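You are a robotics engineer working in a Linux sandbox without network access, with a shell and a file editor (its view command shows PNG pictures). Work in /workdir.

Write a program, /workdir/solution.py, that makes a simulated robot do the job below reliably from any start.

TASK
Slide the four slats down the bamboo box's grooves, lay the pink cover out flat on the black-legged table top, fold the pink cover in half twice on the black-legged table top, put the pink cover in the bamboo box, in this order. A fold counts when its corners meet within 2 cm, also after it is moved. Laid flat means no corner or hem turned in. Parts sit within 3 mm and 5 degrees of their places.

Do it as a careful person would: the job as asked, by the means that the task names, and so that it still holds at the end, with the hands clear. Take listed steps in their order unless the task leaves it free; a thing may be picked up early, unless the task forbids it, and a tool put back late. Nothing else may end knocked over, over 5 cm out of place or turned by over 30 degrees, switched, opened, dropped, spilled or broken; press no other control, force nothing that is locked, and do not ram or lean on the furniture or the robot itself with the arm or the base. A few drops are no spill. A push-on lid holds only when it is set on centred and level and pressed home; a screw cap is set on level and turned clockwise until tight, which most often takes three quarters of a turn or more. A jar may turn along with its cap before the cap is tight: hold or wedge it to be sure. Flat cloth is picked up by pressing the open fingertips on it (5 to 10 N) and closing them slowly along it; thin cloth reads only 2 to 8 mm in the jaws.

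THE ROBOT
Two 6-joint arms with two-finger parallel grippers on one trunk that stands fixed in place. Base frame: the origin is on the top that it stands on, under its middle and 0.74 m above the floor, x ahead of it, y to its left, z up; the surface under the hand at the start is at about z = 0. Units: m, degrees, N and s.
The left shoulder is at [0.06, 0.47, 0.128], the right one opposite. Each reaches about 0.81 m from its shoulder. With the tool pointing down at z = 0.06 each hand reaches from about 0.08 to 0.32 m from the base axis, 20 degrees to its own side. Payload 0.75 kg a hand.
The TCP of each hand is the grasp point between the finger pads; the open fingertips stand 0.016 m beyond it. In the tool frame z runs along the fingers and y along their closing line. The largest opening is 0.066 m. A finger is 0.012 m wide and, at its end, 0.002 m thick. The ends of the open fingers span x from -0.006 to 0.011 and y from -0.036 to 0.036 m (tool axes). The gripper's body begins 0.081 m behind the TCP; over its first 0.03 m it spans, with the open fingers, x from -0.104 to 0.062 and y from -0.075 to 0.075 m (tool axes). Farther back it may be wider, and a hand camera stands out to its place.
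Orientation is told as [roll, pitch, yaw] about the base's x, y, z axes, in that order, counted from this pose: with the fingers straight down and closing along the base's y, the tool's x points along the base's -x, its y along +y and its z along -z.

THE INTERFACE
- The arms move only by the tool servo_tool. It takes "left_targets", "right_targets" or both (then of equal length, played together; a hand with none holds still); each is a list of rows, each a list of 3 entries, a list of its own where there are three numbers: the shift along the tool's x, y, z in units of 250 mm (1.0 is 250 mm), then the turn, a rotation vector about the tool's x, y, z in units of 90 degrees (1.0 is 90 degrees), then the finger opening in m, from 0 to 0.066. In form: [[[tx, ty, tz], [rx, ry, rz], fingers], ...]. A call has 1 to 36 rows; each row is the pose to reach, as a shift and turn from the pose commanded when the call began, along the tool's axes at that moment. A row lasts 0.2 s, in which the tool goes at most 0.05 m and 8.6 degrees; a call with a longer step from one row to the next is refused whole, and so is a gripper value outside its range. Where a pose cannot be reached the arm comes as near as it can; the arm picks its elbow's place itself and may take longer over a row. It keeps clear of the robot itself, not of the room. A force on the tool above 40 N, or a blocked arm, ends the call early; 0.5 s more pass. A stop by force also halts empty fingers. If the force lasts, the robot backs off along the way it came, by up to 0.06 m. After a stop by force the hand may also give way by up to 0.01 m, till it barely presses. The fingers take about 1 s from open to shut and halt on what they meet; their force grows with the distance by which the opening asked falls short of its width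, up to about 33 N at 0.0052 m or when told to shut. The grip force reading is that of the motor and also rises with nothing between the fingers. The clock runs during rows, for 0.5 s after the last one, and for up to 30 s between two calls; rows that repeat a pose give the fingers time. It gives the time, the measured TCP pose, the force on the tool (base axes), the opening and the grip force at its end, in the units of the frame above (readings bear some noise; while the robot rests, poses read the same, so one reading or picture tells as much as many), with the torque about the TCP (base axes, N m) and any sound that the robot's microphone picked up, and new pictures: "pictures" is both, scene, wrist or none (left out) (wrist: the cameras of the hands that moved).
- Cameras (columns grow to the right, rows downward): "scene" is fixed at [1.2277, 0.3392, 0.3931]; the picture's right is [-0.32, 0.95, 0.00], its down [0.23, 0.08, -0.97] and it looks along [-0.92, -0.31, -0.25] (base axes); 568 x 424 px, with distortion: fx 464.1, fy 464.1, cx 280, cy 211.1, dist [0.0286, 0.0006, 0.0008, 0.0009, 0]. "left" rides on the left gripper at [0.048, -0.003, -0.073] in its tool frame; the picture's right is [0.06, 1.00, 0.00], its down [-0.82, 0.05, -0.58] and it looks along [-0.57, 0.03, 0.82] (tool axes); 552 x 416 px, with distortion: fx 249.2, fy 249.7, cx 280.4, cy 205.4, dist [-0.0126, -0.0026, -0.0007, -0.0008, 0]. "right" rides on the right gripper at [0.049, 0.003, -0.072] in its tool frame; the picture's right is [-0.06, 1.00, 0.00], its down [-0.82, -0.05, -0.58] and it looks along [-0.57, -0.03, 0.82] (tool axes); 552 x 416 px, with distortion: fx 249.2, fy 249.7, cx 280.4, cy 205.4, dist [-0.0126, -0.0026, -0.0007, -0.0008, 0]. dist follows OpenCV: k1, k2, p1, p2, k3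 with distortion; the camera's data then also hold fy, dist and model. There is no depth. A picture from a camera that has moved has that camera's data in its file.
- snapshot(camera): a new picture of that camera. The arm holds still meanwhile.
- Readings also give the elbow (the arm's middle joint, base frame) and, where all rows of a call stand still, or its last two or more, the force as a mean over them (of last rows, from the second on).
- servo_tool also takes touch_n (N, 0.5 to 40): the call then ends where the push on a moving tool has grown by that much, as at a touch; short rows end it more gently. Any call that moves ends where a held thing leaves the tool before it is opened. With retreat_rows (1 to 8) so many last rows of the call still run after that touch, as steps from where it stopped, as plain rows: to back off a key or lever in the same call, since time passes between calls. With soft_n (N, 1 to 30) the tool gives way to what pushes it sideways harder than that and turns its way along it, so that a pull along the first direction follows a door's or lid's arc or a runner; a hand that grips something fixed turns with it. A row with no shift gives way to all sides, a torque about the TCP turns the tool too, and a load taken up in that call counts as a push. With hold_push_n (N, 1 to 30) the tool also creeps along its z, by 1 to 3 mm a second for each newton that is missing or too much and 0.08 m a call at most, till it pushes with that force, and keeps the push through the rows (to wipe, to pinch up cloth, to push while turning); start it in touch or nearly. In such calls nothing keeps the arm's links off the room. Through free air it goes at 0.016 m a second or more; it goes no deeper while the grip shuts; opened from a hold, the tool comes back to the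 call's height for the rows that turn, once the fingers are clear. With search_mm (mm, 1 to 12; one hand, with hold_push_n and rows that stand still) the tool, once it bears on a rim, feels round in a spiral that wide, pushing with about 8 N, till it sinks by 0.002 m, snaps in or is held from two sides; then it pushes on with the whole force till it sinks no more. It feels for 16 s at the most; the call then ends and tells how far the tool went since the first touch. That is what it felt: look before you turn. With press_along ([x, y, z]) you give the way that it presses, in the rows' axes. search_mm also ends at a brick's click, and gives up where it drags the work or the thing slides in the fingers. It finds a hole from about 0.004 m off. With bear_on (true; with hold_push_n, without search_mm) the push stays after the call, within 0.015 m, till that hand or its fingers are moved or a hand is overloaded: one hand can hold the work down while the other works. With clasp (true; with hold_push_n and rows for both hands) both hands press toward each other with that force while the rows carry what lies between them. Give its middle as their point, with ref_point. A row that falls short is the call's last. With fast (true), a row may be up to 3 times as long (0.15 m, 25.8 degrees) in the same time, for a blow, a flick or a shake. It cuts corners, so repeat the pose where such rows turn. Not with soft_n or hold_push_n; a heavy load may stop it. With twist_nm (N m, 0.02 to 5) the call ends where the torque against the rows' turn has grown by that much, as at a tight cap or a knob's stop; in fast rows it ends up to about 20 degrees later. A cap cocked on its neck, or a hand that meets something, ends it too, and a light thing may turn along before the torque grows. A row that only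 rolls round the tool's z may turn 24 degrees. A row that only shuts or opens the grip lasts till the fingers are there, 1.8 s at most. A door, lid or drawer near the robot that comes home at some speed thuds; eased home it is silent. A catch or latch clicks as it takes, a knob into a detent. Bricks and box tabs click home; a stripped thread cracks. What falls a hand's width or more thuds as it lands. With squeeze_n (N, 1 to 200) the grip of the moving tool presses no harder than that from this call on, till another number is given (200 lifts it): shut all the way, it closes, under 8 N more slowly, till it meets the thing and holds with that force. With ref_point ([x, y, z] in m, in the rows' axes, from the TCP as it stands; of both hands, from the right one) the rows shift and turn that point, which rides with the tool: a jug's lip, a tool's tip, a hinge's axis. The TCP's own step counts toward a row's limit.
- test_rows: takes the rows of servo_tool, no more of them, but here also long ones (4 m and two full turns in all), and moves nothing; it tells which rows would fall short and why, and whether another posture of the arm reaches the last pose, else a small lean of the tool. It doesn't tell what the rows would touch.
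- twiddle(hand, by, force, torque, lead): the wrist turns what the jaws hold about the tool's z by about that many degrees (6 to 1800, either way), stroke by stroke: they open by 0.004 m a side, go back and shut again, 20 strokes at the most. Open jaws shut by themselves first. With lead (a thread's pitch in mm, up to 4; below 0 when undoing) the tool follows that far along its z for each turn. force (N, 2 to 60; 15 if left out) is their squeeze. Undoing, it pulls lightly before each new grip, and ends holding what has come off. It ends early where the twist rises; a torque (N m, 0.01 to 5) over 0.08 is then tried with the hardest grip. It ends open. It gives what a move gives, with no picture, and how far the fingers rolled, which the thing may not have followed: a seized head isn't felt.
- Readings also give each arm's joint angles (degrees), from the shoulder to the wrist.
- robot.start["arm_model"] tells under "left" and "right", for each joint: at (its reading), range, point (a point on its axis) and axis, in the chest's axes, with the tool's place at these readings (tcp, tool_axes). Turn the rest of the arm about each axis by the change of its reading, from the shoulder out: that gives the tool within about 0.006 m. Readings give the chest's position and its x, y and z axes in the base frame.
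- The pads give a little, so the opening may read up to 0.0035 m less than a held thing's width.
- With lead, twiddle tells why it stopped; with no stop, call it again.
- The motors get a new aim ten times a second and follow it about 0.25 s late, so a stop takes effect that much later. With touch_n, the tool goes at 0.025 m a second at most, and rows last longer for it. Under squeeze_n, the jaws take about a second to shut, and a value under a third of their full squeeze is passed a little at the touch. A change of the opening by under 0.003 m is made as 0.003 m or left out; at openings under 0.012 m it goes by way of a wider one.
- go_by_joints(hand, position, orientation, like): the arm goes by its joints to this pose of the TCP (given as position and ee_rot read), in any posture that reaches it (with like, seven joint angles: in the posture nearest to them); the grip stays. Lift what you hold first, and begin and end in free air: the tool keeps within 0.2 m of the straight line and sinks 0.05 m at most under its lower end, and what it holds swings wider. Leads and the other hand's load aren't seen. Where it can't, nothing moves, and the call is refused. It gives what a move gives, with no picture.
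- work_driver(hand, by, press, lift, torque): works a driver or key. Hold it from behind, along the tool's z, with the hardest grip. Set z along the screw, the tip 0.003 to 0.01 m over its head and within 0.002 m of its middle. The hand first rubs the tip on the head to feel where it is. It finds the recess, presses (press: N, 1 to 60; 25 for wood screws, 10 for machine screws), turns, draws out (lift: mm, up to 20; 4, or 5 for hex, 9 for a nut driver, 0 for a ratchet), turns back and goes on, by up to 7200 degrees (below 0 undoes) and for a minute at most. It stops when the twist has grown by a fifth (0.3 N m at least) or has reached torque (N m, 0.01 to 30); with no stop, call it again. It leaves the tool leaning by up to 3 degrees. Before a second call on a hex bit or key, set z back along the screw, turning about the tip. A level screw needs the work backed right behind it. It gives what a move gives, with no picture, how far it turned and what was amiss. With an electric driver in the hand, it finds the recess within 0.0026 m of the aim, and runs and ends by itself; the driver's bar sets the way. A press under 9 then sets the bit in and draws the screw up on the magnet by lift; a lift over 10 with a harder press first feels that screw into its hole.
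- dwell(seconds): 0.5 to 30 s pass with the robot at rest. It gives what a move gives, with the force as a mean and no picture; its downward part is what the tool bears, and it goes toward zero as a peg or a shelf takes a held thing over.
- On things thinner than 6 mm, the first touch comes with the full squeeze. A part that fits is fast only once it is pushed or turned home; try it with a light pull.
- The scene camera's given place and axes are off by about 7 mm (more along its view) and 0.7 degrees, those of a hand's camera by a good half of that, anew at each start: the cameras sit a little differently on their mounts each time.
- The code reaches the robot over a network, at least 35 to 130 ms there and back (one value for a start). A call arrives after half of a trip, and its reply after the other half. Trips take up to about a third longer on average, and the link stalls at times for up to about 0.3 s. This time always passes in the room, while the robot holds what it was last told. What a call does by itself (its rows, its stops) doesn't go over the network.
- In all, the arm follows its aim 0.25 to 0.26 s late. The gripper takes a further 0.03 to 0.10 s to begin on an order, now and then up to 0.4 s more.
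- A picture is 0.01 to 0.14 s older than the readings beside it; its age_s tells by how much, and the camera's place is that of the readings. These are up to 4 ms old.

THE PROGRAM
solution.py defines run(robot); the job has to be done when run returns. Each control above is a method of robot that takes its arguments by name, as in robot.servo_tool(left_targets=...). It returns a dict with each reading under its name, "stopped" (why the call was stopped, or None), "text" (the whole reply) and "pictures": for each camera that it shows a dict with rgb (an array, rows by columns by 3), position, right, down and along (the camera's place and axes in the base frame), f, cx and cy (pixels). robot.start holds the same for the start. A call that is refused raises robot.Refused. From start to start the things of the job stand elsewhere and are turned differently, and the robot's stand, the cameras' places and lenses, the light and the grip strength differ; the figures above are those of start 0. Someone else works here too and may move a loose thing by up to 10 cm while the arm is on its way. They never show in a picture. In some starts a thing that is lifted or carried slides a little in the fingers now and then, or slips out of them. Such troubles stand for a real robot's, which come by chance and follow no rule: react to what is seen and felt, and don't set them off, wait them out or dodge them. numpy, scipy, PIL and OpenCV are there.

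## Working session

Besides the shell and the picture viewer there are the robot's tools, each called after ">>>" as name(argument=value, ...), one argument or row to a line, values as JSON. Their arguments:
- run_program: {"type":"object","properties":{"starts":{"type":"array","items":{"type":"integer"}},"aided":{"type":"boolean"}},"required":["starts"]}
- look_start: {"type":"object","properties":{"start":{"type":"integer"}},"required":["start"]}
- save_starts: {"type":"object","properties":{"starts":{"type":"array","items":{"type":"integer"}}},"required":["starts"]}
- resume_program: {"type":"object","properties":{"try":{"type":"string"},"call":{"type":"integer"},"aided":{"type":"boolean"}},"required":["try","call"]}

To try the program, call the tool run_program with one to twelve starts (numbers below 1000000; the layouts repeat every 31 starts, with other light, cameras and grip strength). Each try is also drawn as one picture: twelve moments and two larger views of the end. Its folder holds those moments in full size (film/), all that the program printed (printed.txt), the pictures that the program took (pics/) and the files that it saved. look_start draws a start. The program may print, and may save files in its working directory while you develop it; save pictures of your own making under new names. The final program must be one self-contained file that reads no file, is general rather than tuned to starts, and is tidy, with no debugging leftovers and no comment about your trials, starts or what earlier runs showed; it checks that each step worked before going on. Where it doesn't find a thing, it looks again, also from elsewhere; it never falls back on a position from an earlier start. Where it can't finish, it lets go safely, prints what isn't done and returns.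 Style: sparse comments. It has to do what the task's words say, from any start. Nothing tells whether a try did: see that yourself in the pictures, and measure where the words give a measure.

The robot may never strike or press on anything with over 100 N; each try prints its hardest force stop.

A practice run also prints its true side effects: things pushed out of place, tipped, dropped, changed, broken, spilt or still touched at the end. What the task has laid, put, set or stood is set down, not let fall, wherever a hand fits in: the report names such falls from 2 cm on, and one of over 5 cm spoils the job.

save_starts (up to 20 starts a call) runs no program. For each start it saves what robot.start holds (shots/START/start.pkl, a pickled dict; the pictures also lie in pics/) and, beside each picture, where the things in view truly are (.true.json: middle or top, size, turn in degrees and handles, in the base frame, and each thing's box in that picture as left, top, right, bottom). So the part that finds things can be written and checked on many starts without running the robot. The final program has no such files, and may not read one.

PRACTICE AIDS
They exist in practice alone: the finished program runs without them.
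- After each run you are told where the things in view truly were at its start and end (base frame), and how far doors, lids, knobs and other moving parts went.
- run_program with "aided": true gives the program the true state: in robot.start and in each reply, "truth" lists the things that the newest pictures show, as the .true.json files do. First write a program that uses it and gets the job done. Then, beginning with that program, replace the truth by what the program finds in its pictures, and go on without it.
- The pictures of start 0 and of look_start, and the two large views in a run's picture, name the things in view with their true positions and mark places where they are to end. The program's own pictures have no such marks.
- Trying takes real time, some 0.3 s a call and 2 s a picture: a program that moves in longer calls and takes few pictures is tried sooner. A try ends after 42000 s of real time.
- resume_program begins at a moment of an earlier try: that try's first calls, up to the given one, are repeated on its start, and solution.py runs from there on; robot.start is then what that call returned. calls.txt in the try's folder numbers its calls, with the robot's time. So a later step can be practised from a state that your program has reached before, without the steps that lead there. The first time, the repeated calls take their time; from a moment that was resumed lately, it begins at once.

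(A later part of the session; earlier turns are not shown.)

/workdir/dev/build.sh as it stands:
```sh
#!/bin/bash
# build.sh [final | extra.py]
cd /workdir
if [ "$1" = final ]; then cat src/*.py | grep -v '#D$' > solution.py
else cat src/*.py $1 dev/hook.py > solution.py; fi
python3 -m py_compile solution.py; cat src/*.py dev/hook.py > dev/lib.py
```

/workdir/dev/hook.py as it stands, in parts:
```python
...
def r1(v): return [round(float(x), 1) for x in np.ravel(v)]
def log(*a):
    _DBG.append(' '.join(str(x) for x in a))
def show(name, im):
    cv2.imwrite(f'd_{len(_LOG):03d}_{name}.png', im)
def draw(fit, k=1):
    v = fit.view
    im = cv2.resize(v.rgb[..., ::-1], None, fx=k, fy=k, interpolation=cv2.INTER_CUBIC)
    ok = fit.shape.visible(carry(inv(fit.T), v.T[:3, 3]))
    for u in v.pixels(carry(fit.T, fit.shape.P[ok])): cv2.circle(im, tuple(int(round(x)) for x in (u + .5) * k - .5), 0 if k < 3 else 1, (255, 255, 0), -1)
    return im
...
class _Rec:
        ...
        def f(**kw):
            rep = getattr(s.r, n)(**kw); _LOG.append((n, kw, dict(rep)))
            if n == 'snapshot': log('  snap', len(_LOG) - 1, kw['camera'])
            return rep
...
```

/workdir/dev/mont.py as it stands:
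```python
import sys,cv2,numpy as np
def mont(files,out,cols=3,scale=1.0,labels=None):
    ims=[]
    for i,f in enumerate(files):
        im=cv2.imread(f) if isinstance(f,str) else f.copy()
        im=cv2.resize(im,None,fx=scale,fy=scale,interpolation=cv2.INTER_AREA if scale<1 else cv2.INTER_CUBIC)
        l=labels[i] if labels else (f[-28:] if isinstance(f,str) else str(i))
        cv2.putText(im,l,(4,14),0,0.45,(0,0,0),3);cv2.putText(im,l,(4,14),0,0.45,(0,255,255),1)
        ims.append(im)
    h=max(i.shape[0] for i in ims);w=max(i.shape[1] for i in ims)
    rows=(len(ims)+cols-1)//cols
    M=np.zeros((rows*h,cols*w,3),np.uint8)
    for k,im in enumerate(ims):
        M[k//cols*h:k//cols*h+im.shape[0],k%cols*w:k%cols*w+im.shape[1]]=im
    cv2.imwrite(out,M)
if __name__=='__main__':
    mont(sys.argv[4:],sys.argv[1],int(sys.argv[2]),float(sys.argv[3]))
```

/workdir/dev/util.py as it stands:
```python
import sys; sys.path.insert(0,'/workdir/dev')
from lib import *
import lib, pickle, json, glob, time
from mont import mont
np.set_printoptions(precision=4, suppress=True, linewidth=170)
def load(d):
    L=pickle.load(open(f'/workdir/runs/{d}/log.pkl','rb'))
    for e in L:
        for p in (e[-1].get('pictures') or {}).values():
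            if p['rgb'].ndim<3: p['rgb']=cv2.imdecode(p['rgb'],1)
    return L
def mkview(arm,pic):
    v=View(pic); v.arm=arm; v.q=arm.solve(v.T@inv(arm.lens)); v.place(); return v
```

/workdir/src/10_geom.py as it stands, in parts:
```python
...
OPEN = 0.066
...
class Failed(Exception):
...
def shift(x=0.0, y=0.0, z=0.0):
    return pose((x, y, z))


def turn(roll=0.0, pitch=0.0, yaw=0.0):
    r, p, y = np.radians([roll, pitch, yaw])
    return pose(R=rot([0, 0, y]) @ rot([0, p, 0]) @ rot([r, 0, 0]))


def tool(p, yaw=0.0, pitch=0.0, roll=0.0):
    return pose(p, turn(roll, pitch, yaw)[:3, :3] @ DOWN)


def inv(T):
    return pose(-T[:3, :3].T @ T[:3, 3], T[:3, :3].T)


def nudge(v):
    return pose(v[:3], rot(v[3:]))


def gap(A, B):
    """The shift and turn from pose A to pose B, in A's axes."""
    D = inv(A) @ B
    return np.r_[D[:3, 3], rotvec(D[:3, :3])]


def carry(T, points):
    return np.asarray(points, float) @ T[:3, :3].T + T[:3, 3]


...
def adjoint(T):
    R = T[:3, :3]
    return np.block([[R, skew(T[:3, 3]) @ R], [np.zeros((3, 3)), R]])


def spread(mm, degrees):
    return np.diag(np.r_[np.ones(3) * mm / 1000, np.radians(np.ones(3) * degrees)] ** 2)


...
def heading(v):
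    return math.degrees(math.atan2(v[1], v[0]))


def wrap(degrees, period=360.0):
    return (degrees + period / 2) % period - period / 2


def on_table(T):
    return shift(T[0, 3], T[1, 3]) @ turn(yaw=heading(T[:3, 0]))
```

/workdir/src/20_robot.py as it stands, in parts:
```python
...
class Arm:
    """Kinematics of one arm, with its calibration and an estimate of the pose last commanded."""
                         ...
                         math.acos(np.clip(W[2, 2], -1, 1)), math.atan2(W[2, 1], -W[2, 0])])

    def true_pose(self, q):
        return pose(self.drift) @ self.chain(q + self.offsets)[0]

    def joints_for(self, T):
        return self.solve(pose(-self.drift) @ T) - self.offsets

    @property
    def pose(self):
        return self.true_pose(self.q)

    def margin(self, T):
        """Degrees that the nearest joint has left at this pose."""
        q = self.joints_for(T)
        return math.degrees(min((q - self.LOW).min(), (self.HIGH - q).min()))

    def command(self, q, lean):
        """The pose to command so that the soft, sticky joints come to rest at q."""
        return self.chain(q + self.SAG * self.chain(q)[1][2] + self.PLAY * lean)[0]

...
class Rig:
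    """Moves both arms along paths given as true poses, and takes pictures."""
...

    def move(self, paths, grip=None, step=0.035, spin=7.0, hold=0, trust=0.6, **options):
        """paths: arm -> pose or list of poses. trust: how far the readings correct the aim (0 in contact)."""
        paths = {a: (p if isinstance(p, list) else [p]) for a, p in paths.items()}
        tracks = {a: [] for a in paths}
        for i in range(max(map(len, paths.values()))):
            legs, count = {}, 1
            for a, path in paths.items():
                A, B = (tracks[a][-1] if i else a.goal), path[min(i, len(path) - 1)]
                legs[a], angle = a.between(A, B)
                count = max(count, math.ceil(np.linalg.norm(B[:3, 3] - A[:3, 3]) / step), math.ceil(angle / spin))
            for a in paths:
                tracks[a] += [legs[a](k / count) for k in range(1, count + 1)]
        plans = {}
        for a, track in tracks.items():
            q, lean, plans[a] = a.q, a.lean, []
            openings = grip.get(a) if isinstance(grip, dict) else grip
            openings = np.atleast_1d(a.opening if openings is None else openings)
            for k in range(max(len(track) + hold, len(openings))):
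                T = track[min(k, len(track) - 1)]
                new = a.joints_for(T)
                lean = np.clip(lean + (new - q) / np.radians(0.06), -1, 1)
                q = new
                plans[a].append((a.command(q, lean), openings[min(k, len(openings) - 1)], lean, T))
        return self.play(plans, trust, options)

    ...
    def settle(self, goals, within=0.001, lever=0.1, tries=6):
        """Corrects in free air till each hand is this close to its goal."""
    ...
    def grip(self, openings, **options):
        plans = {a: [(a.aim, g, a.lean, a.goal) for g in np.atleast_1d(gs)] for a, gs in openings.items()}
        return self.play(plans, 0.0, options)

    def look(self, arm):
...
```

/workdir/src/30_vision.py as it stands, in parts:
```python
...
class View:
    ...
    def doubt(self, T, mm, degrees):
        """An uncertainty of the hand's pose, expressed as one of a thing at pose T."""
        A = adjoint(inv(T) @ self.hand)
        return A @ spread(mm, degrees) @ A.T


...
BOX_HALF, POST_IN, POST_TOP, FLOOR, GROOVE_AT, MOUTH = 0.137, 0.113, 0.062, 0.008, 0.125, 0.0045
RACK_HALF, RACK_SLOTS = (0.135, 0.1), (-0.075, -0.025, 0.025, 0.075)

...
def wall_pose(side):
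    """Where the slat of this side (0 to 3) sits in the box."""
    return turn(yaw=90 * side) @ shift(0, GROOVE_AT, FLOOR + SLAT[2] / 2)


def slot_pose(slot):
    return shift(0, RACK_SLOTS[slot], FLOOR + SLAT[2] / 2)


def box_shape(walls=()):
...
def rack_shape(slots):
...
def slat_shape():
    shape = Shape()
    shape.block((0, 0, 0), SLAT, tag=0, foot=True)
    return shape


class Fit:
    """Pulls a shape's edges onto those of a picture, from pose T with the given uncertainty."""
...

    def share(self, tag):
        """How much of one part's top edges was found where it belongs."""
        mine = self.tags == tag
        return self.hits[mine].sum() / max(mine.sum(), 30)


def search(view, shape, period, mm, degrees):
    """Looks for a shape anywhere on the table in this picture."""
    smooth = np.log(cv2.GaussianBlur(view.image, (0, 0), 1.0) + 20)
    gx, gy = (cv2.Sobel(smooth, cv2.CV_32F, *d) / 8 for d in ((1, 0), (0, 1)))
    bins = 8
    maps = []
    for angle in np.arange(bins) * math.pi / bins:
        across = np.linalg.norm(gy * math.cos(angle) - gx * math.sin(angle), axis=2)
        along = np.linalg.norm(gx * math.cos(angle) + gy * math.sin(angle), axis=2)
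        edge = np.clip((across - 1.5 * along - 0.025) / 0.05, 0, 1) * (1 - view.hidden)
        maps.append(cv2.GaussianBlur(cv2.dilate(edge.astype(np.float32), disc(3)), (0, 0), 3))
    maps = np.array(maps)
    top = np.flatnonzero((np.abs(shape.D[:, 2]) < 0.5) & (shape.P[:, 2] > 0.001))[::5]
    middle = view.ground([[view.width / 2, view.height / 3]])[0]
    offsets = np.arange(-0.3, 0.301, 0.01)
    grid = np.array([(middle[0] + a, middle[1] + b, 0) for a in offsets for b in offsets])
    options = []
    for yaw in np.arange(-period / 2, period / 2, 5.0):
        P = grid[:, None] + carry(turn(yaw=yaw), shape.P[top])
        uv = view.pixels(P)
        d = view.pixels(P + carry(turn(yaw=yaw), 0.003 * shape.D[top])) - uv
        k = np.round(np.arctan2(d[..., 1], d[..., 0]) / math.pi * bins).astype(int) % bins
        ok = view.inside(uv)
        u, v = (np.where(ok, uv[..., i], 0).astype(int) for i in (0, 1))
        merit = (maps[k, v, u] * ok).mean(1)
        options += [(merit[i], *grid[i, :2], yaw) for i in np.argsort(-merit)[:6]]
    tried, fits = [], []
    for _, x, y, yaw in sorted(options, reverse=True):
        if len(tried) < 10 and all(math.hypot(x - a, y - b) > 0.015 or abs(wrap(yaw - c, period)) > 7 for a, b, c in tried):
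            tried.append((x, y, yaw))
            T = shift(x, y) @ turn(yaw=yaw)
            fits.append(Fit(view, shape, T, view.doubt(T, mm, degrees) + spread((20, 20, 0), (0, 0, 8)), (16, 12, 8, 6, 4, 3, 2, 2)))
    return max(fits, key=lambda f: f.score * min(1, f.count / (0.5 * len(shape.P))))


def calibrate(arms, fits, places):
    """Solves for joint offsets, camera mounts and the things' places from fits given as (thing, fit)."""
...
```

View /tmp/m.png

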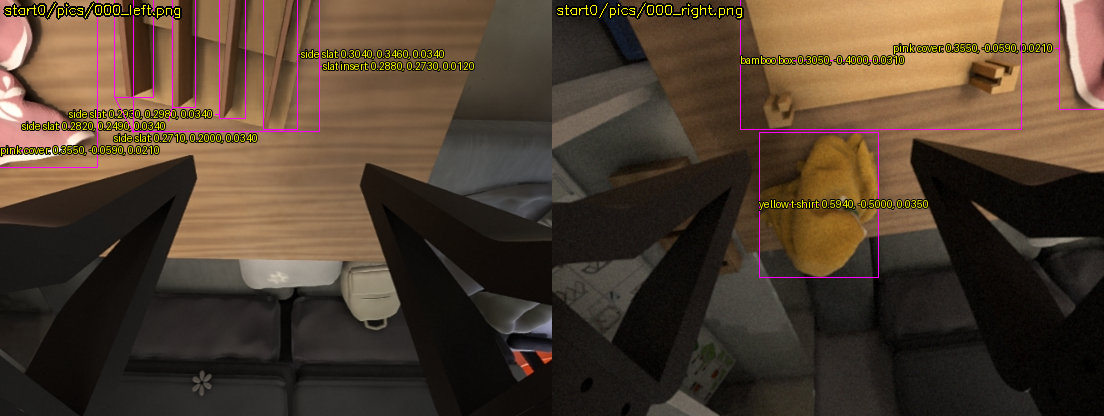

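```bash
cd /workdir && cat > src/35_survey.py <<'EOF'
# ---------------------------------------------------------------- finding the box and the rack

def vantage(target, yaw, pitch, distance, roll=0.0):
    """The pose from which a hand's camera has the target just clear of the fingertips."""
    T = tool((0, 0, 0), yaw, pitch, roll)
    return pose(target - carry(T, np.array([0.048, 0, -0.073]) + distance * np.array([-0.375, 0, 0.927]))) @ T


WIDE = (16, 12, 8, 6, 4, 3, 2, 2)


class Site:
    """Where the box and the rack stand and what they hold."""
    PERIOD = {'box': 90, 'rack': 180}

    def __init__(self, rig):
        self.rig = rig
        self.places, self.nearest, self.fits = {}, {}, []
        self.walls, self.slots = [], [0, 1, 2, 3]

    def shape(self, name):
        return box_shape(self.walls) if name == 'box' else rack_shape(self.slots)

    def rest(self, arm):
        return tool((0.3, 0.38 * arm.side, 0.26), pitch=10)

    def find(self):
        rig = self.rig
        for x, y in ((0.32, 0.33), (0.32, 0.17), (0.45, 0.33), (0.25, 0.45), (0.22, 0.2)):
            rig.move({a: vantage((x, y * a.side, 0), 0, 22, 0.38) for a in rig.arms}, grip=OPEN, hold=2)
            for arm in rig.arms:
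                view = rig.look(arm)
                fits = {n: search(view, self.shape(n), p, 8, 5) for n, p in self.PERIOD.items() if n not in self.places}
                log('find', {n: (round(f.score, 2), f.count, len(f.shape.P)) for n, f in fits.items()})  #D
                name = max(fits, key=lambda n: fits[n].quality)
                if fits[name].quality > 0.55:
                    self.places[name], self.nearest[name] = on_table(fits[name].T), arm
                    self.fits.append((name, fits[name]))
                if len(self.places) == 2:
                    return calibrate(rig.arms, self.fits, self.places)
        raise Failed('the %s was not found' % ' and the '.join(n for n in self.PERIOD if n not in self.places))

    def learn(self, arm, name, mm, degrees):
        view, T = self.rig.look(arm), self.places[name]
        fit = Fit(view, self.shape(name), T, view.doubt(T, mm, degrees), WIDE)
        e = gap(view.hand, T @ inv(fit.T) @ view.hand)  #D
        log('learn', arm.name, name, round(fit.score, 2), fit.count, r1(e[:3] * 1e3), np.round(np.degrees(e[3:]), 2))  #D
        show(name, draw(fit))  #D
        if fit.quality > 0.5:
            self.fits.append((name, fit))
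            calibrate(self.rig.arms, self.fits, self.places)

    def survey(self):
        """Views both things from many sides, which calibrates the arms against the table and each other."""
        rig = self.rig
        self.find()
        tour = ((0, 0, 0, 0.3), (25, 15, -15, 0.3), (70, 10, 0, 0.28), (90, 0, 15, 0.26), (20, 35, 20, 0.3),
                (-60, 5, 0, 0.3), (-15, -15, -15, 0.26))
        for yaw, pitch, roll, distance in tour:
            goals = {arm: vantage(self.places[name][:3, 3], yaw * arm.side, pitch, distance, roll * arm.side)
                     for name, arm in self.nearest.items()}
            goals = {a: T for a, T in goals.items() if a.margin(T) > 3}
            if goals:
                rig.move(goals, hold=2)
            for name, arm in self.nearest.items():
                if arm in goals:
                    self.learn(arm, name, 5, 2)
        rig.move({a: self.rest(a) for a in rig.arms})
        for name, other in self.nearest.items():
            arm = rig.other(other)
            for x, yaw, pitch in ((0.32, -90, -30), (0.22, -65, -25), (0.42, -115, -25)):
                rig.move({arm: tool((x, 0.02 * arm.side, 0.22), yaw * arm.side, pitch)}, hold=2)
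                self.learn(arm, name, 8, 2)
            rig.move({arm: self.rest(arm)})
        log('chi', [round(f.chi) for n, f in self.fits])  #D
        for a in rig.arms: log(a.name, r1(np.degrees(a.offsets)), r1(a.drift * 1e3), r1(a.mount[:3] * 1e3), np.round(np.degrees(a.mount[3:]), 2))  #D
        for n, T in self.places.items(): log(n, r1(T[:2, 3] * 1e3), round(heading(T[:3, 0]), 2))  #D


EOF
python3 - <<'EOF'
import re
p='/workdir/src/30_vision.py'; s=open(p).read()
s=s.replace('''    def share(self, tag):''','''    @property
    def quality(self):
        return self.score * min(1, self.count / (0.35 * len(self.shape.P)))

    def share(self, tag):''')
s=s.replace("key=lambda f: f.score * min(1, f.count / (0.5 * len(shape.P))))","key=lambda f: f.quality)")
open(p,'w').write(s)
p='/workdir/src/20_robot.py'; s=open(p).read()
s=s.replace('''    def move(self, paths,''','''    def other(self, arm):
        return self.right if arm is self.left else self.left

    def move(self, paths,''')
open(p,'w').write(s)
EOF
cat > src/90_main.py <<'EOF'
def run(robot):
    rig = Rig(robot)
    site = Site(rig)
    site.survey()
EOF
dev/build.sh && cat > dev/t2.py <<'EOF'
from util import *
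st=pickle.load(open('/workdir/shots/1/start.pkl','rb'))
L,R=Arm('left',st),Arm('right',st)
tour = ((0,22,0,.38),(0, 0, 0, 0.3), (25, 15, -15, 0.3), (70, 10, 0, 0.28), (90, 0, 15, 0.26), (20, 35, 20, 0.3),(-60, 5, 0, 0.3), (-15, -15, -15, 0.26))
for a,c in ((L,(.28,.27,0)),(L,(.38,.27,0)),(R,(.305,-.4,0))):
    for yaw,pitch,roll,d in tour:
        T=vantage(np.array(c),yaw*a.side,pitch,d,roll*a.side); print(a.name,T[:3,3],round(a.margin(T)),r1(np.degrees(a.joints_for(T))))
for x, yaw, pitch in ((0.32, -90, -30), (0.22, -65, -25), (0.42, -115, -25)):
    T=tool((x,.02,.22),yaw,pitch); print(round(L.margin(T)),r1(np.degrees(L.joints_for(T))))
hold=shift(.093,0,.013)@tool((0,0,0),pitch=35)
for x in (.27,.38):
  for yaw in (-29,0,24):
    for sl in (0,3):
        T=shift(x,.27)@turn(yaw=yaw)@slot_pose(sl)@hold
        print(x,yaw,sl,round(L.margin(T)),round(L.margin(shift(z=.11)@T)),r1(np.degrees(L.joints_for(shift(z=.11)@T))))
spot=shift(.3,-.07,.16)@turn(yaw=90)
for a,T in ((L,spot@hold),(R,spot@tool((0,0,.012),180)),(R,spot@tool((0,0,.08),180)),(R,spot@turn(roll=30)@vantage(np.zeros(3),180,35,.22)),(R,spot@turn(roll=-30)@vantage(np.zeros(3),180,35,.22))):
    print(T[:3,3],round(a.margin(T)),r1(np.degrees(a.joints_for(T))))
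EOF
cd dev && python3 t2.py
```

```text
left [0.297  0.27   0.2943] 3 [-32.7, 3.0, 76.4, -13.3, 118.7, -37.2]
left [0.2155 0.27   0.2051] 37 [-52.1, -19.9, 114.7, 0.0, 85.1, -52.1]
left [0.2476 0.3134 0.2081] 39 [-22.8, -24.4, 120.4, -21.2, 83.1, -47.3]
left [0.2719 0.2477 0.1936] 44 [-40.3, -12.0, 110.3, -9.6, 78.4, -108.6]
left [0.3235 0.2205 0.1623] 31 [-38.4, 9.3, 92.0, -9.2, 90.6, -127.5]
left [0.3582 0.2238 0.1949] -3 [-32.9, 30.5, 61.0, -15.9, 125.4, -51.5]
left [0.2568 0.3102 0.2099] 32 [-40.4, -16.8, 111.3, 1.7, 90.2, 19.5]
left [0.2045 0.3353 0.144 ] 24 [-33.2, -43.7, 144.4, -11.1, 60.9, -12.4]
left [0.397  0.27   0.2943] -7 [-25.9, 23.7, 46.6, -12.2, 129.0, -32.0]
left [0.3155 0.27   0.2051] 37 [-38.1, -6.5, 101.8, 0.0, 84.7, -38.1]
left [0.3476 0.3134 0.2081] 38 [-15.9, -6.5, 103.8, -21.2, 84.3, -40.4]
left [0.3719 0.2477 0.1936] 40 [-30.4, 3.3, 93.1, -9.9, 81.9, -99.1]
left [0.4235 0.2205 0.1623] 22 [-31.0, 25.9, 67.2, -7.8, 99.7, -121.5]
left [0.4582 0.2238 0.1949] -26 [-27.6, 58.2, 11.3, -18.4, 147.8, -53.6]
left [0.3568 0.3102 0.2099] 32 [-29.8, -1.4, 95.2, 2.5, 90.5, 30.1]
left [0.3045 0.3353 0.144 ] 36 [-18.9, -23.1, 131.9, -16.8, 56.3, 5.6]
right [ 0.322  -0.4     0.2943] 1 [11.7, -2.2, 82.7, 5.1, 121.0, 13.5]
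right [ 0.2405 -0.4     0.2051] 34 [21.2, -31.6, 123.5, 0.0, 88.1, 21.2]
right [ 0.2726 -0.4434  0.2081] 28 [-10.0, -22.3, 118.8, 18.4, 93.9, 16.6]
right [ 0.2969 -0.3777  0.1936] 39 [13.5, -19.1, 116.9, 10.0, 83.5, 82.2]
right [ 0.3485 -0.3505  0.1623] 31 [19.4, 1.7, 101.9, 4.9, 90.6, 108.8]
right [ 0.3832 -0.3538  0.1949] -1 [17.8, 22.9, 73.2, 4.1, 123.3, 32.4]
right [ 0.2818 -0.4402  0.2099] 32 [11.0, -23.5, 116.9, -3.8, 89.9, -48.9]
right [ 0.2295 -0.4653  0.144 ] 25 [-23.4, -39.8, 142.6, 21.7, 76.1, -45.4]
53 [-53.4, 15.1, 76.6, -19.2, 64.8, 41.2]
54 [-71.6, 6.6, 86.8, 3.2, 61.8, -7.5]
-9 [-43.3, 52.0, 11.3, -24.8, 106.7, 62.3]
0.27 -29 0 21 4 [-45.9, 32.5, 62.9, -10.9, 118.0, -19.1]
0.27 -29 3 23 6 [-28.8, 27.5, 71.2, 0.1, 116.3, 0.2]
0.27 0 0 26 10 [-33.4, 30.1, 66.9, -19.9, 112.1, -36.1]
0.27 0 3 31 13 [-16.7, 17.2, 87.5, -10.0, 108.9, -17.0]
0.27 24 0 35 19 [-23.2, 23.3, 78.0, -25.5, 102.8, -47.5]
0.27 24 3 40 21 [-7.3, 5.7, 103.8, -17.6, 101.0, -29.9]
0.38 -29 0 -1 -20 [-38.2, 60.7, 11.3, -8.6, 142.4, -14.4]
0.38 -29 3 1 -21 [-23.6, 60.5, 11.3, 5.1, 143.0, 8.5]
0.38 0 0 1 -15 [-27.5, 60.7, 11.3, -23.1, 137.4, -40.5]
0.38 0 3 15 -3 [-13.3, 41.1, 47.7, -9.3, 125.1, -16.4]
0.38 24 0 15 -4 [-18.8, 53.9, 23.6, -28.8, 126.0, -55.1]
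0.38 24 3 28 11 [-5.6, 26.1, 73.6, -17.6, 110.8, -31.4]
[0.3   0.023 0.173] 39 [-54.2, 11.6, 92.5, -26.2, 49.4, -131.6]
[ 0.3   -0.07   0.172] 22 [59.0, 21.7, 70.7, 0.0, 87.6, 149.0]
[ 0.3  -0.07  0.24] 21 [59.0, 23.0, 55.6, 0.0, 101.4, 149.0]
[ 0.3635 -0.1168  0.27  ] 27 [31.7, 18.9, 67.4, 44.9, 95.3, 135.1]
[ 0.2365 -0.1168  0.27  ] 16 [68.4, -19.4, 113.0, -14.3, 43.3, 155.3]
```

```bash
cd /workdir/dev && cat > t2.py <<'EOF'
from util import *
st=pickle.load(open('/workdir/shots/1/start.pkl','rb'))
L,R=Arm('left',st),Arm('right',st)
for s in range(31):
    th=json.load(open(f'/workdir/shots/{s}/pics/000_scene.true.json'))['things']
    r=[t for t in th if t['name']=='slat insert']
    if not r: continue
    r=r[0]; yaw=wrap(r['yaw']+90,180); P=shift(*r['centre'][:2])@turn(yaw=yaw)
    print(s,r['centre'][:2],yaw,[round(min(L.margin(shift(z=z)@P@slot_pose(sl)@tool((.093,0,.013),pitch=p)) for sl in range(4) for z in (0,.075))) for p in (15,20,25)])
spot=shift(.3,-.07,.16)@turn(yaw=90)
for a,T in ((L,spot@tool((.093,0,.013),pitch=20)),(R,spot@tool((0,0,.012),180,15)),(R,spot@tool((0,0,.08),180,15))):
    print(T[:3,3],round(a.margin(T)),r1(np.degrees(a.joints_for(T))))
for side in range(4):
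  for flip in (0,180):
    for z in (0,.12):
        T=shift(.305,-.4,z)@wall_pose(side)@turn(yaw=flip)@tool((0,0,.012),180,15); print(side,flip,T[:3,3],round(heading(-T[:3,0])),round(R.margin(T)),r1(np.degrees(R.joints_for(T))))
EOF
python3 t2.py
```

```text
0 [0.288, 0.273] -12.0 [31, 26, 21]
1 [0.381, 0.279] -4.0 [20, 13, 5]
2 [0.321, 0.276] 19.0 [33, 28, 24]
3 [0.316, 0.271] -3.0 [29, 24, 18]
4 [0.359, 0.274] -6.0 [23, 17, 10]
5 [0.348, 0.279] -9.0 [25, 19, 12]
6 [0.32, 0.268] 3.0 [29, 24, 19]
7 [0.318, 0.283] -5.0 [30, 24, 18]
8 [0.331, 0.28] 14.0 [31, 26, 21]
9 [0.299, 0.271] 24.0 [36, 32, 29]
10 [0.327, 0.263] 11.0 [30, 25, 20]
11 [0.3, 0.266] -3.0 [31, 25, 20]
12 [0.364, 0.263] 8.0 [23, 17, 11]
13 [0.367, 0.278] -1.0 [23, 16, 9]
14 [0.291, 0.263] 15.0 [35, 31, 26]
15 [0.306, 0.273] -29.0 [29, 23, 17]
16 [0.274, 0.278] 3.0 [35, 30, 25]
17 [0.376, 0.274] -5.0 [20, 13, 5]
18 [0.303, 0.26] 4.0 [31, 26, 21]
19 [0.285, 0.276] -8.0 [32, 27, 22]
20 [0.312, 0.282] 5.0 [31, 26, 21]
21 [0.29, 0.283] 9.0 [35, 30, 25]
22 [0.318, 0.265] 8.0 [30, 25, 20]
23 [0.324, 0.273] 9.0 [30, 25, 20]
24 [0.328, 0.262] 6.0 [29, 23, 18]
25 [0.355, 0.27] 15.0 [27, 22, 17]
26 [0.322, 0.282] 11.0 [31, 26, 21]
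27 [0.291, 0.279] -7.0 [32, 27, 21]
28 [0.324, 0.282] 1.0 [29, 24, 19]
29 [0.361, 0.281] 3.0 [24, 18, 12]
30 [0.333, 0.271] 20.0 [31, 27, 22]
[0.3   0.023 0.173] 26 [-57.6, 18.1, 78.4, -11.5, 66.9, -144.7]
[ 0.3   -0.07   0.172] 28 [55.4, 13.0, 85.0, 9.0, 69.8, 143.2]
[ 0.3  -0.07  0.24] 26 [55.4, 12.6, 72.5, 8.5, 82.5, 145.2]
0 0 [ 0.305 -0.275  0.046] 180 33 [45.3, -3.1, 132.8, -16.3, 40.8, -123.2]
0 0 [ 0.305 -0.275  0.166] 180 40 [45.3, -14.3, 118.7, -11.7, 65.4, -130.8]
0 180 [ 0.305 -0.275  0.046] 0 52 [33.3, 9.9, 115.5, 8.9, 67.4, 29.0]
0 180 [ 0.305 -0.275  0.166] 0 33 [33.3, 0.6, 102.6, 8.2, 89.5, 32.3]
1 0 [ 0.18  -0.4    0.046] -90 8 [8.6, -36.1, 159.8, 18.1, 55.3, 88.4]
1 0 [ 0.18  -0.4    0.166] -90 28 [8.6, -46.9, 140.3, 14.9, 84.5, 97.5]
1 180 [ 0.18  -0.4    0.046] 90 16 [45.4, -23.1, 152.0, -11.8, 62.4, -38.1]
1 180 [ 0.18  -0.4    0.166] 90 30 [45.4, -35.5, 134.7, -10.5, 91.6, -43.9]
2 0 [ 0.305 -0.525  0.046] 0 41 [-10.5, 1.4, 127.2, -3.0, 66.2, -9.0]
2 0 [ 0.305 -0.525  0.166] 0 32 [-10.5, -9.2, 113.6, -2.7, 90.4, -10.2]
2 180 [ 0.305 -0.525  0.046] 180 12 [-15.9, -16.6, 146.8, 7.0, 35.6, 158.9]
2 180 [ 0.305 -0.525  0.166] 180 8 [-15.9, -29.0, 130.6, 4.5, 64.0, 162.6]
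3 0 [ 0.43  -0.4    0.046] 90 53 [18.2, 15.3, 107.4, -16.0, 63.0, -63.8]
3 0 [ 0.43  -0.4    0.166] 90 38 [18.2, 6.9, 94.6, -14.3, 83.6, -69.5]
3 180 [ 0.43  -0.4    0.046] -90 48 [2.8, 12.3, 112.0, 18.1, 56.3, 82.6]
3 180 [ 0.43  -0.4    0.166] -90 45 [2.8, 3.4, 99.1, 15.4, 77.2, 89.4]
```

```bash
cd /workdir && python3 - <<'EOF'
p='/workdir/src/35_survey.py'; s=open(p).read()
s=s.replace("vantage((x, y * a.side, 0), 0, 22, 0.38)","vantage((x, y * a.side, 0), 0, 12, 0.37)")
s=s.replace("(20, 35, 20, 0.3)","(20, 22, 22, 0.27)")
s=s.replace("((0.32, -90, -30), (0.22, -65, -25), (0.42, -115, -25))","((0.32, -90, -30), (0.22, -65, -25), (0.36, -110, -20))")
s=s.replace("tool((0.3, 0.38 * arm.side, 0.26), pitch=10)","tool((0.3, 0.38 * arm.side, 0.24))")
s=s.replace('''    def survey(self):''','''    def sight(self, arm, name):
        """Fits a thing in a new picture, following it if it has been moved."""
        view, T, shape = self.rig.look(arm), self.places[name], self.shape(name)
        fit = Fit(view, shape, T, view.doubt(T, 2, 0.6))
        if fit.quality < 0.5:
            found = search(view, shape, self.PERIOD[name], 2, 0.6, heading(T[:3, 0]))
            log('search', name, round(fit.quality, 2), round(found.quality, 2), r1(gap(T, found.T)[:3] * 1e3))  #D
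            if found.quality > max(0.45, fit.quality + 0.1):
                fit, self.places[name] = found, on_table(found.T)
        e = gap(self.places[name], fit.T)  #D
        log('sight', arm.name, name, round(fit.score, 2), fit.count, round(fit.quality, 2), r1(e[:3] * 1e3), np.round(np.degrees(e[3:]), 2))  #D
        show(name, draw(fit))  #D
        return fit

    def survey(self):''')
open(p,'w').write(s)
p='/workdir/src/30_vision.py'; s=open(p).read()
s=s.replace("def search(view, shape, period, mm, degrees):","def search(view, shape, period, mm, degrees, about=0.0):")
s=s.replace("for yaw in np.arange(-period / 2, period / 2, 5.0):","for yaw in about + np.arange(-period / 2, period / 2, 5.0):")
s=s.replace("(16, 12, 8, 6, 4, 3, 2, 2)))","WIDE))")
s=s.replace("RACK_HALF, RACK_SLOTS =","WIDE = (16, 12, 8, 6, 4, 3, 2, 2)\nRACK_HALF, RACK_SLOTS =")
open(p,'w').write(s)
p='/workdir/src/35_survey.py'; s=open(p).read()
s=s.replace("WIDE = (16, 12, 8, 6, 4, 3, 2, 2)\n\n\n","")
open(p,'w').write(s)
EOF
cat > src/40_slats.py <<'EOF'
# ---------------------------------------------------------------- the slats

class Slats:
    """One hand draws each slat from the rack and passes it to the other, which slides it into the box."""
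    GIVE = tool((0.093, 0, 0.013), 0, 20)
    TAKE = tool((0, 0, 0.012), 180, 15)
    AJAR = 0.03

    def __init__(self, rig, site):
        self.rig, self.site = rig, site
        self.giver, self.taker = site.nearest['rack'], site.nearest['box']
        self.held = None

    def holds(self, arm):
        return 0.0015 < arm.width < 0.009

    def draw_out(self):
        rig, site, arm = self.rig, self.site, self.giver
        rack = site.places['rack']
        yaw = wrap(heading(rack[:3, 0]), 180)
        rig.move({arm: vantage(rack[:3, 3], yaw, 10, 0.27)}, grip=OPEN, hold=2)
        fit = site.sight(arm, 'rack')
        slot = min(site.slots, key=lambda k: arm.side * (fit.T @ slot_pose(k))[1, 3])
        slat = fit.T @ slot_pose(slot)
        if slat[0, 0] < 0:
            slat = slat @ turn(yaw=180)
        grasp = slat @ self.GIVE
        rig.move({arm: [shift(z=0.06) @ grasp, grasp]}, grip=self.AJAR, step=0.025)
        rig.settle({arm: grasp}, 0.0015)
        rig.grip({arm: 0.0})
        rig.move({arm: shift(z=0.075) @ grasp}, step=0.02)
        site.slots.remove(slot)

    def pass_over(self):
        rig, giver, taker = self.rig, self.giver, self.taker
        spot = shift(0.3, 0.07 * taker.side, 0.16) @ turn(yaw=90 * giver.side)
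        rig.move({giver: [shift(0.3, 0.14 * giver.side, 0.16) @ turn(yaw=45 * giver.side) @ self.GIVE, spot @ self.GIVE]})
        rig.move({taker: spot @ turn(roll=30 * giver.side) @ vantage((0, 0, 0), 180, 35, 0.22)}, grip=OPEN, hold=2)
        view = rig.look(taker)
        guess = giver.pose @ inv(self.GIVE)
        A = adjoint(self.GIVE)
        fit = Fit(view, slat_shape(), guess, spread(3, 0.7) + A @ spread((3, 0, 3), (0, 3, 0)) @ A.T, WIDE)
        e = gap(guess, fit.T); log('pass', round(fit.score, 2), fit.count, r1(e[:3] * 1e3), np.round(np.degrees(e[3:]), 2)); show('pass', draw(fit))  #D
        grasp = fit.T @ self.TAKE
        rig.move({taker: [grasp @ shift(z=-0.06), grasp]}, grip=self.AJAR, step=0.025)
        rig.settle({taker: grasp}, 0.0012)
        self.held = inv(taker.pose) @ fit.T
        self.held = nudge(gap(np.eye(4), self.held @ self.TAKE) * [1, 0, 1, 0, 1, 0]) @ inv(self.TAKE)
        rig.grip({taker: 0.0})
        rig.grip({giver: self.AJAR})
        rig.move({giver: giver.goal @ shift(z=-0.06)})

    def check_grip(self):
        """Measures the slat's sideways place in the jaws with that hand's own camera."""
        view = self.rig.look(self.taker)
        fit = Fit(view, slat_shape(), view.hand @ self.held, spread((0.01, 1.5, 0.5), (0.01, 0.01, 0.5)))
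        e = gap(view.hand @ self.held, fit.T); log('own', round(fit.score, 2), fit.count, r1(e[:3] * 1e3), np.round(np.degrees(e[3:]), 2)); show('own', draw(fit))  #D

    def watch(self):
        """Measures the held slat against the box with the free hand's camera."""
        box = self.site.sight(self.giver, 'box')
        seen = box.T @ inv(self.site.places['box']) @ self.taker.pose
        fit = Fit(box.view, slat_shape(), seen @ self.held, spread((4, 0.7, 3), (0.4, 2, 0.25)), WIDE[2:])
        e = gap(seen @ self.held, fit.T); log('watch', round(fit.score, 2), fit.count, r1(e[:3] * 1e3), np.round(np.degrees(e[3:]), 2)); show('watch', draw(fit))  #D
        return inv(seen) @ fit.T

    def insert(self, side):
        rig, site, arm = self.rig, self.site, self.taker
        seat = site.places['box'] @ wall_pose(side)
        if abs(wrap(heading(-seat[:3, 0]) - 45 * arm.side)) > 90:
            seat = seat @ turn(yaw=180)

        def at(height):
            return shift(z=height) @ seat @ inv(self.held)

        rig.move({arm: [at(0.12), at(0.064)]})
        rig.move({self.giver: tool((site.places['box'][0, 3], 0.05 * arm.side, 0.19), 90 * arm.side, -38)}, grip=OPEN, hold=2)
        self.check_grip()
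        self.held = self.watch()
        rig.move({arm: at(0.059)}, hold=1)
        rig.settle({arm: at(0.059)}, 0.0007, 0.12)
        for h in (0.052, 0.046, 0.035, 0.015, -0.003):
            rig.move({arm: at(h)}, step=0.005, trust=0)
            self.watch()
        rig.grip({arm: self.AJAR})
        rig.move({arm: at(0.12)})
        site.walls.append(side)
        site.sight(self.giver, 'box')

    def run(self):
        box = self.site.places['box']
        for side in sorted(range(4), key=lambda k: self.giver.side * (box @ wall_pose(k))[1, 3]):
            self.draw_out()
            self.pass_over()
            self.insert(side)


EOF
cat > src/90_main.py <<'EOF'
def run(robot):
    rig = Rig(robot)
    site = Site(rig)
    site.survey()
    Slats(rig, site).run()
EOF
dev/build.sh
```

```text
(no output)
```

>>> run_program(
  starts=[1],
  aided=true,
)

```text
start 1: the program ran to its end; ended at 262 s after 199 calls; force stops 0; side effects: none; picture: runs/008_start1/film.png
truly, at the start (base frame, m): side slat middle [0.386, 0.354, 0.034], turned -4.0 degrees; side slat middle [0.383, 0.304, 0.034], turned -4.0 degrees; side slat middle [0.379, 0.254, 0.034], turned -4.0 degrees; side slat middle [0.376, 0.204, 0.034], turned -4.0 degrees; pink cover middle [0.355, -0.059, 0.021], its own corners [[0.281, 0.054, 0.04], [0.318, -0.106, 0.003], [0.369, -0.193, 0.003], [0.449, 0.079, 0.01]], 32% lying open; black-legged table top top [0.29, -0.05, 0.0], turned -90.0 degrees; bamboo box top [0.305, -0.4, 0.009], turned 0.0 degrees; bamboo box middle [0.305, -0.4, 0.031], turned -90.0 degrees; yellow t-shirt middle [0.594, -0.5, 0.035], its own corners (two of the hem, then the upper outer ends) [[0.513, -0.495, 0.002], [0.589, -0.477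, 0.001], [0.61, -0.598, 0.001], [0.533, -0.427, 0.003]], the middle of its top edge [0.686, -0.552, 0.002], 17% lying open; slat insert middle [0.381, 0.279, 0.012], turned -94.0 degrees
truly, at the end (base frame, m): side slat middle [0.309, -0.274, 0.061], turned 180.0 degrees; side slat middle [0.183, -0.4, 0.062], turned 91.0 degrees; side slat middle [0.43, -0.399, 0.035], turned 90.0 degrees; side slat middle [0.307, -0.523, 0.061], turned 180.0 degrees; pink cover middle [0.355, -0.059, 0.021], its own corners [[0.281, 0.054, 0.04], [0.318, -0.106, 0.003], [0.369, -0.193, 0.003], [0.449, 0.079, 0.01]], 32% lying open; black-legged table top top [0.29, -0.05, 0.0], turned -90.0 degrees; bamboo box top [0.306, -0.399, 0.009], turned 0.0 degrees; bamboo box middle [0.306, -0.399, 0.031], turned -90.0 degrees; yellow t-shirt middle [0.594, -0.5, 0.035], its own corners (two of the hem, then the upper outer ends) [[0.513, -0.495, 0.002], [0.589, -0.477, 0.001], [0.61, -0.598, 0.001], [0.533, -0.427, 0.003]], the middle of its top edge [0.686, -0.552, 0.002], 17% lying open; slat insert middle [0.381, 0.279, 0.012], turned -94.0 degrees
```

```bash
cd /workdir/runs/008_start1 && grep -v '^  ' dbg.txt | cut -c1-170
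```

```text
find {'box': (np.float64(0.38), 724, 1512), 'rack': (np.float64(0.78), 1090, 1532)}
find {'box': (np.float64(0.85), 656, 1512)}
learn left rack 0.86 1013 [5.8, -0.9, 4.3] [-0.1  -1.4   0.66]
learn right box 0.8 684 [2.0, 0.5, -0.4] [ 0.3  -0.07 -0.06]
learn left rack 0.88 851 [4.3, 0.8, 3.3] [-0.35 -0.56  0.13]
learn right box 0.81 559 [-3.0, 2.1, -2.5] [-0.13  0.13 -0.02]
learn left rack 0.86 834 [-2.4, -2.0, -0.7] [-0.51  0.44 -0.11]
learn right box 0.83 541 [1.2, 1.0, 0.4] [ 0.24 -0.1  -0.01]
learn left rack 0.89 790 [0.4, -0.8, -0.5] [-0.25 -0.16  0.05]
learn right box 0.78 524 [1.0, -1.2, 0.1] [-0.23 -0.18 -0.03]
learn right box 0.82 529 [-1.9, 0.4, -0.3] [0.08 0.46 0.05]
learn left rack 0.82 848 [1.2, -0.2, -0.1] [-0.02 -0.15  0.09]
learn right box 0.87 571 [-0.8, -0.5, -0.1] [-0.04  0.16 -0.09]
learn left rack 0.83 867 [0.5, -1.1, 0.8] [-0.19 -0.31  0.14]
learn right box 0.83 548 [-0.1, -0.2, -0.2] [ 0.09 -0.08 -0.01]
learn right rack 0.46 911 [6.0, -1.5, -6.6] [1.03 0.41 0.43]
learn right rack 0.55 1089 [11.9, 6.4, -6.5] [-0.48  0.07 -0.7 ]
learn right rack 0.8 731 [-7.6, 12.9, 2.5] [-0.77 -0.18 -0.04]
learn left box 0.56 863 [-8.5, -1.2, 10.9] [-1.31 -0.2  -1.28]
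learn left box 0.75 622 [-6.2, 1.3, -1.0] [-0.81 -0.02 -0.3 ]
learn left box 0.71 542 [-3.0, 9.8, 9.5] [ 0.52 -0.4   0.68]
chi [35, 2, 5, 3, 5, 1, 10, 1, 2, 6, 2, 4, 4, 1, 1, 152, 737, 74, 64, 59]
left [0.6, -0.5, 0.3, -3.4, -1.6, 1.5] [-0.4, -2.6, -1.0] [2.4, -3.4, -1.1] [-0.26  0.07  0.07]
right [0.9, 0.4, -0.4, -6.0, -0.1, -0.5] [-0.3, 2.3, -0.0] [3.7, -2.1, -4.7] [-0.22  0.06  0.01]
rack [383.5, 271.1] -4.53
box [307.3, -406.1] -1.18
sight left rack 0.82 813 0.82 [-0.0, 0.1, 1.0] [-0.07  0.03 -0.04]
pass 0.97 235 [-1.2, -5.9, -3.4] [ 0.22 -0.27 -0.02]
own 0.84 120 [-0.0, 0.0, -0.1] [0.   0.   0.47]
sight left box 0.77 904 0.77 [-5.2, -0.9, -0.7] [-0.21  0.22 -0.08]
watch 0.97 241 [2.4, 0.3, 6.3] [ 0.03 -0.11 -0.  ]
sight left box 0.75 896 0.75 [-5.1, -0.7, -0.7] [-0.2   0.24 -0.08]
watch 0.96 244 [-0.1, 0.2, 0.4] [0.03 0.08 0.  ]
sight left box 0.76 874 0.76 [-5.2, -0.5, -0.7] [-0.16  0.23 -0.07]
watch 0.94 210 [0.6, 0.1, 0.8] [ 0.06  2.1  -0.01]
sight left box 0.73 897 0.73 [-5.1, -0.8, -0.9] [-0.13  0.22 -0.09]
watch 0.92 216 [0.9, 0.2, 1.5] [ 0.03  7.19 -0.03]
sight left box 0.75 869 0.75 [-5.2, -0.4, -0.9] [-0.12  0.22 -0.05]
watch 0.3 227 [-2.6, -0.0, -4.0] [ 0.01  0.88 -0.  ]
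sight left box 0.74 904 0.74 [-5.0, -0.5, -0.8] [-0.12  0.18 -0.03]
watch 0.56 272 [-1.6, 0.1, 0.9] [ 0.   -0.87  0.01]
sight left box 0.68 949 0.68 [-4.6, -1.5, -1.6] [-0.06  0.21 -0.12]
sight left rack 0.79 699 0.79 [0.3, 0.7, 0.5] [ 0.26 -0.   -0.02]
pass 0.84 239 [-4.8, -7.0, -3.8] [ 0.33  0.44 -0.18]
own 0.68 146 [-0.0, 0.2, 0.1] [-0.    0.    0.38]
sight left box 0.65 916 0.65 [-4.8, -0.8, -1.3] [ 0.07  0.25 -0.22]
watch 0.59 151 [-0.4, -0.1, 3.5] [ 0.04 -1.39  0.02]
sight left box 0.65 914 0.65 [-4.7, -0.8, -1.1] [-0.02  0.24 -0.13]
watch 0.6 146 [0.3, -0.1, 0.7] [-0.    0.66 -0.01]
sight left box 0.67 861 0.67 [-4.8, -0.8, -0.5] [-0.24  0.28 -0.15]
watch 0.66 140 [1.1, -0.2, 1.7] [-0.02  0.24 -0.  ]
sight left box 0.64 850 0.64 [-4.8, -0.9, -0.8] [-0.12  0.26 -0.15]
watch 0.62 155 [-1.8, -0.0, 2.0] [-0.04  0.07  0.07]
sight left box 0.63 791 0.63 [-5.1, -1.4, -1.7] [ 0.08  0.41 -0.27]
watch 0.76 173 [-3.0, -0.2, 4.2] [-0.14  0.93  0.09]
sight left box 0.62 759 0.62 [-4.8, -1.0, -1.1] [-0.11  0.38 -0.15]
watch 0.67 178 [-0.8, -0.3, 3.0] [-0.13  0.75  0.03]
sight left box 0.66 943 0.66 [-4.5, -1.1, -1.7] [ 0.07  0.32 -0.13]
sight left rack 0.8 511 0.8 [0.1, 0.4, -0.8] [-0.37 -0.15  0.02]
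pass 0.98 234 [-1.5, -5.9, -0.9] [ 0.05 -0.06 -0.09]
own 0.77 133 [-0.0, 0.2, 0.1] [0.   0.   0.29]
sight left box 0.64 1024 0.64 [-4.6, -2.2, -2.1] [ 0.05  0.25 -0.19]
watch 0.49 61 [0.7, 0.5, 4.8] [ 0.06  2.16 -0.07]
sight left box 0.64 1005 0.64 [-4.9, -1.2, -1.7] [ 0.02  0.36 -0.18]
watch 0.54 59 [-0.4, 0.2, 2.4] [ 0.03  0.22 -0.  ]
sight left box 0.66 1038 0.66 [-5.4, 0.0, -0.9] [ 0.02  0.41 -0.13]
watch 0.82 90 [-0.6, 0.1, 2.7] [ 0.02  0.91 -0.02]
sight left box 0.68 997 0.68 [-5.5, -0.1, -0.7] [-0.06  0.39 -0.11]
watch 0.53 98 [-1.0, 0.0, 1.2] [ 0.01 -0.03 -0.04]
sight left box 0.66 975 0.66 [-4.2, -0.5, -2.1] [ 0.06  0.29 -0.21]
watch 0.65 109 [-0.9, 0.2, 3.6] [ 0.03  0.64 -0.03]
sight left box 0.66 975 0.66 [-4.1, -0.8, -2.1] [-0.    0.29 -0.26]
watch 0.67 110 [-0.7, 0.3, 3.9] [ 0.05  0.56 -0.02]
sight left box 0.6 1135 0.6 [-3.8, -1.2, -2.5] [ 0.1   0.19 -0.23]
sight left rack 0.8 341 0.8 [0.3, 0.7, -0.6] [-0.39 -0.21  0.06]
pass 0.99 236 [-1.3, -5.3, -5.0] [ 0.1  -0.21 -0.33]
own 0.79 90 [-0.0, 0.4, -0.0] [ 0.   -0.    0.26]
search box 0.44 0.43 [86.6, -169.0, 9.6]
sight left box 0.44 1053 0.44 [-4.2, -0.8, -3.7] [ 0.53  0.15 -0.27]
watch 0.51 190 [5.3, 0.4, 9.6] [ 0.07  0.42 -0.01]
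search box 0.49 0.38 [16.3, 6.1, 3.2]
sight left box 0.49 1041 0.49 [-3.6, -0.1, -2.1] [ 0.12  0.19 -0.11]
watch 0.71 196 [0.9, 0.2, 1.9] [-0.01 -0.   -0.  ]
search box 0.48 0.49 [-0.2, 0.5, -2.2]
sight left box 0.48 1048 0.48 [-3.2, -0.2, -2.4] [ 0.22  0.1  -0.04]
watch 0.73 194 [1.0, 0.2, 2.5] [ 0.   -0.21 -0.  ]
search box 0.49 0.51 [-4.2, -0.9, -3.4]
sight left box 0.49 1019 0.49 [-3.4, 0.0, -2.0] [ 0.1   0.18 -0.12]
watch 0.73 194 [1.5, 0.5, 10.1] [0.11 0.32 0.  ]
search box 0.48 0.34 [16.9, 6.2, 3.4]
sight left box 0.48 929 0.48 [-3.2, 0.3, -1.7] [ 0.05  0.17 -0.15]
watch 0.37 232 [0.3, -0.1, -3.8] [-0.01  0.32 -0.  ]
sight left box 0.5 868 0.5 [-3.5, 0.2, -2.4] [ 0.25  0.21 -0.18]
watch 0.36 247 [1.2, -0.2, -6.9] [-0.01 -0.29 -0.  ]
search box 0.46 0.5 [-4.8, 0.3, -2.4]
sight left box 0.46 1173 0.46 [-4.5, -0.4, -2.5] [ 0.12  0.26 -0.09]
real time 294 cpu 23
```

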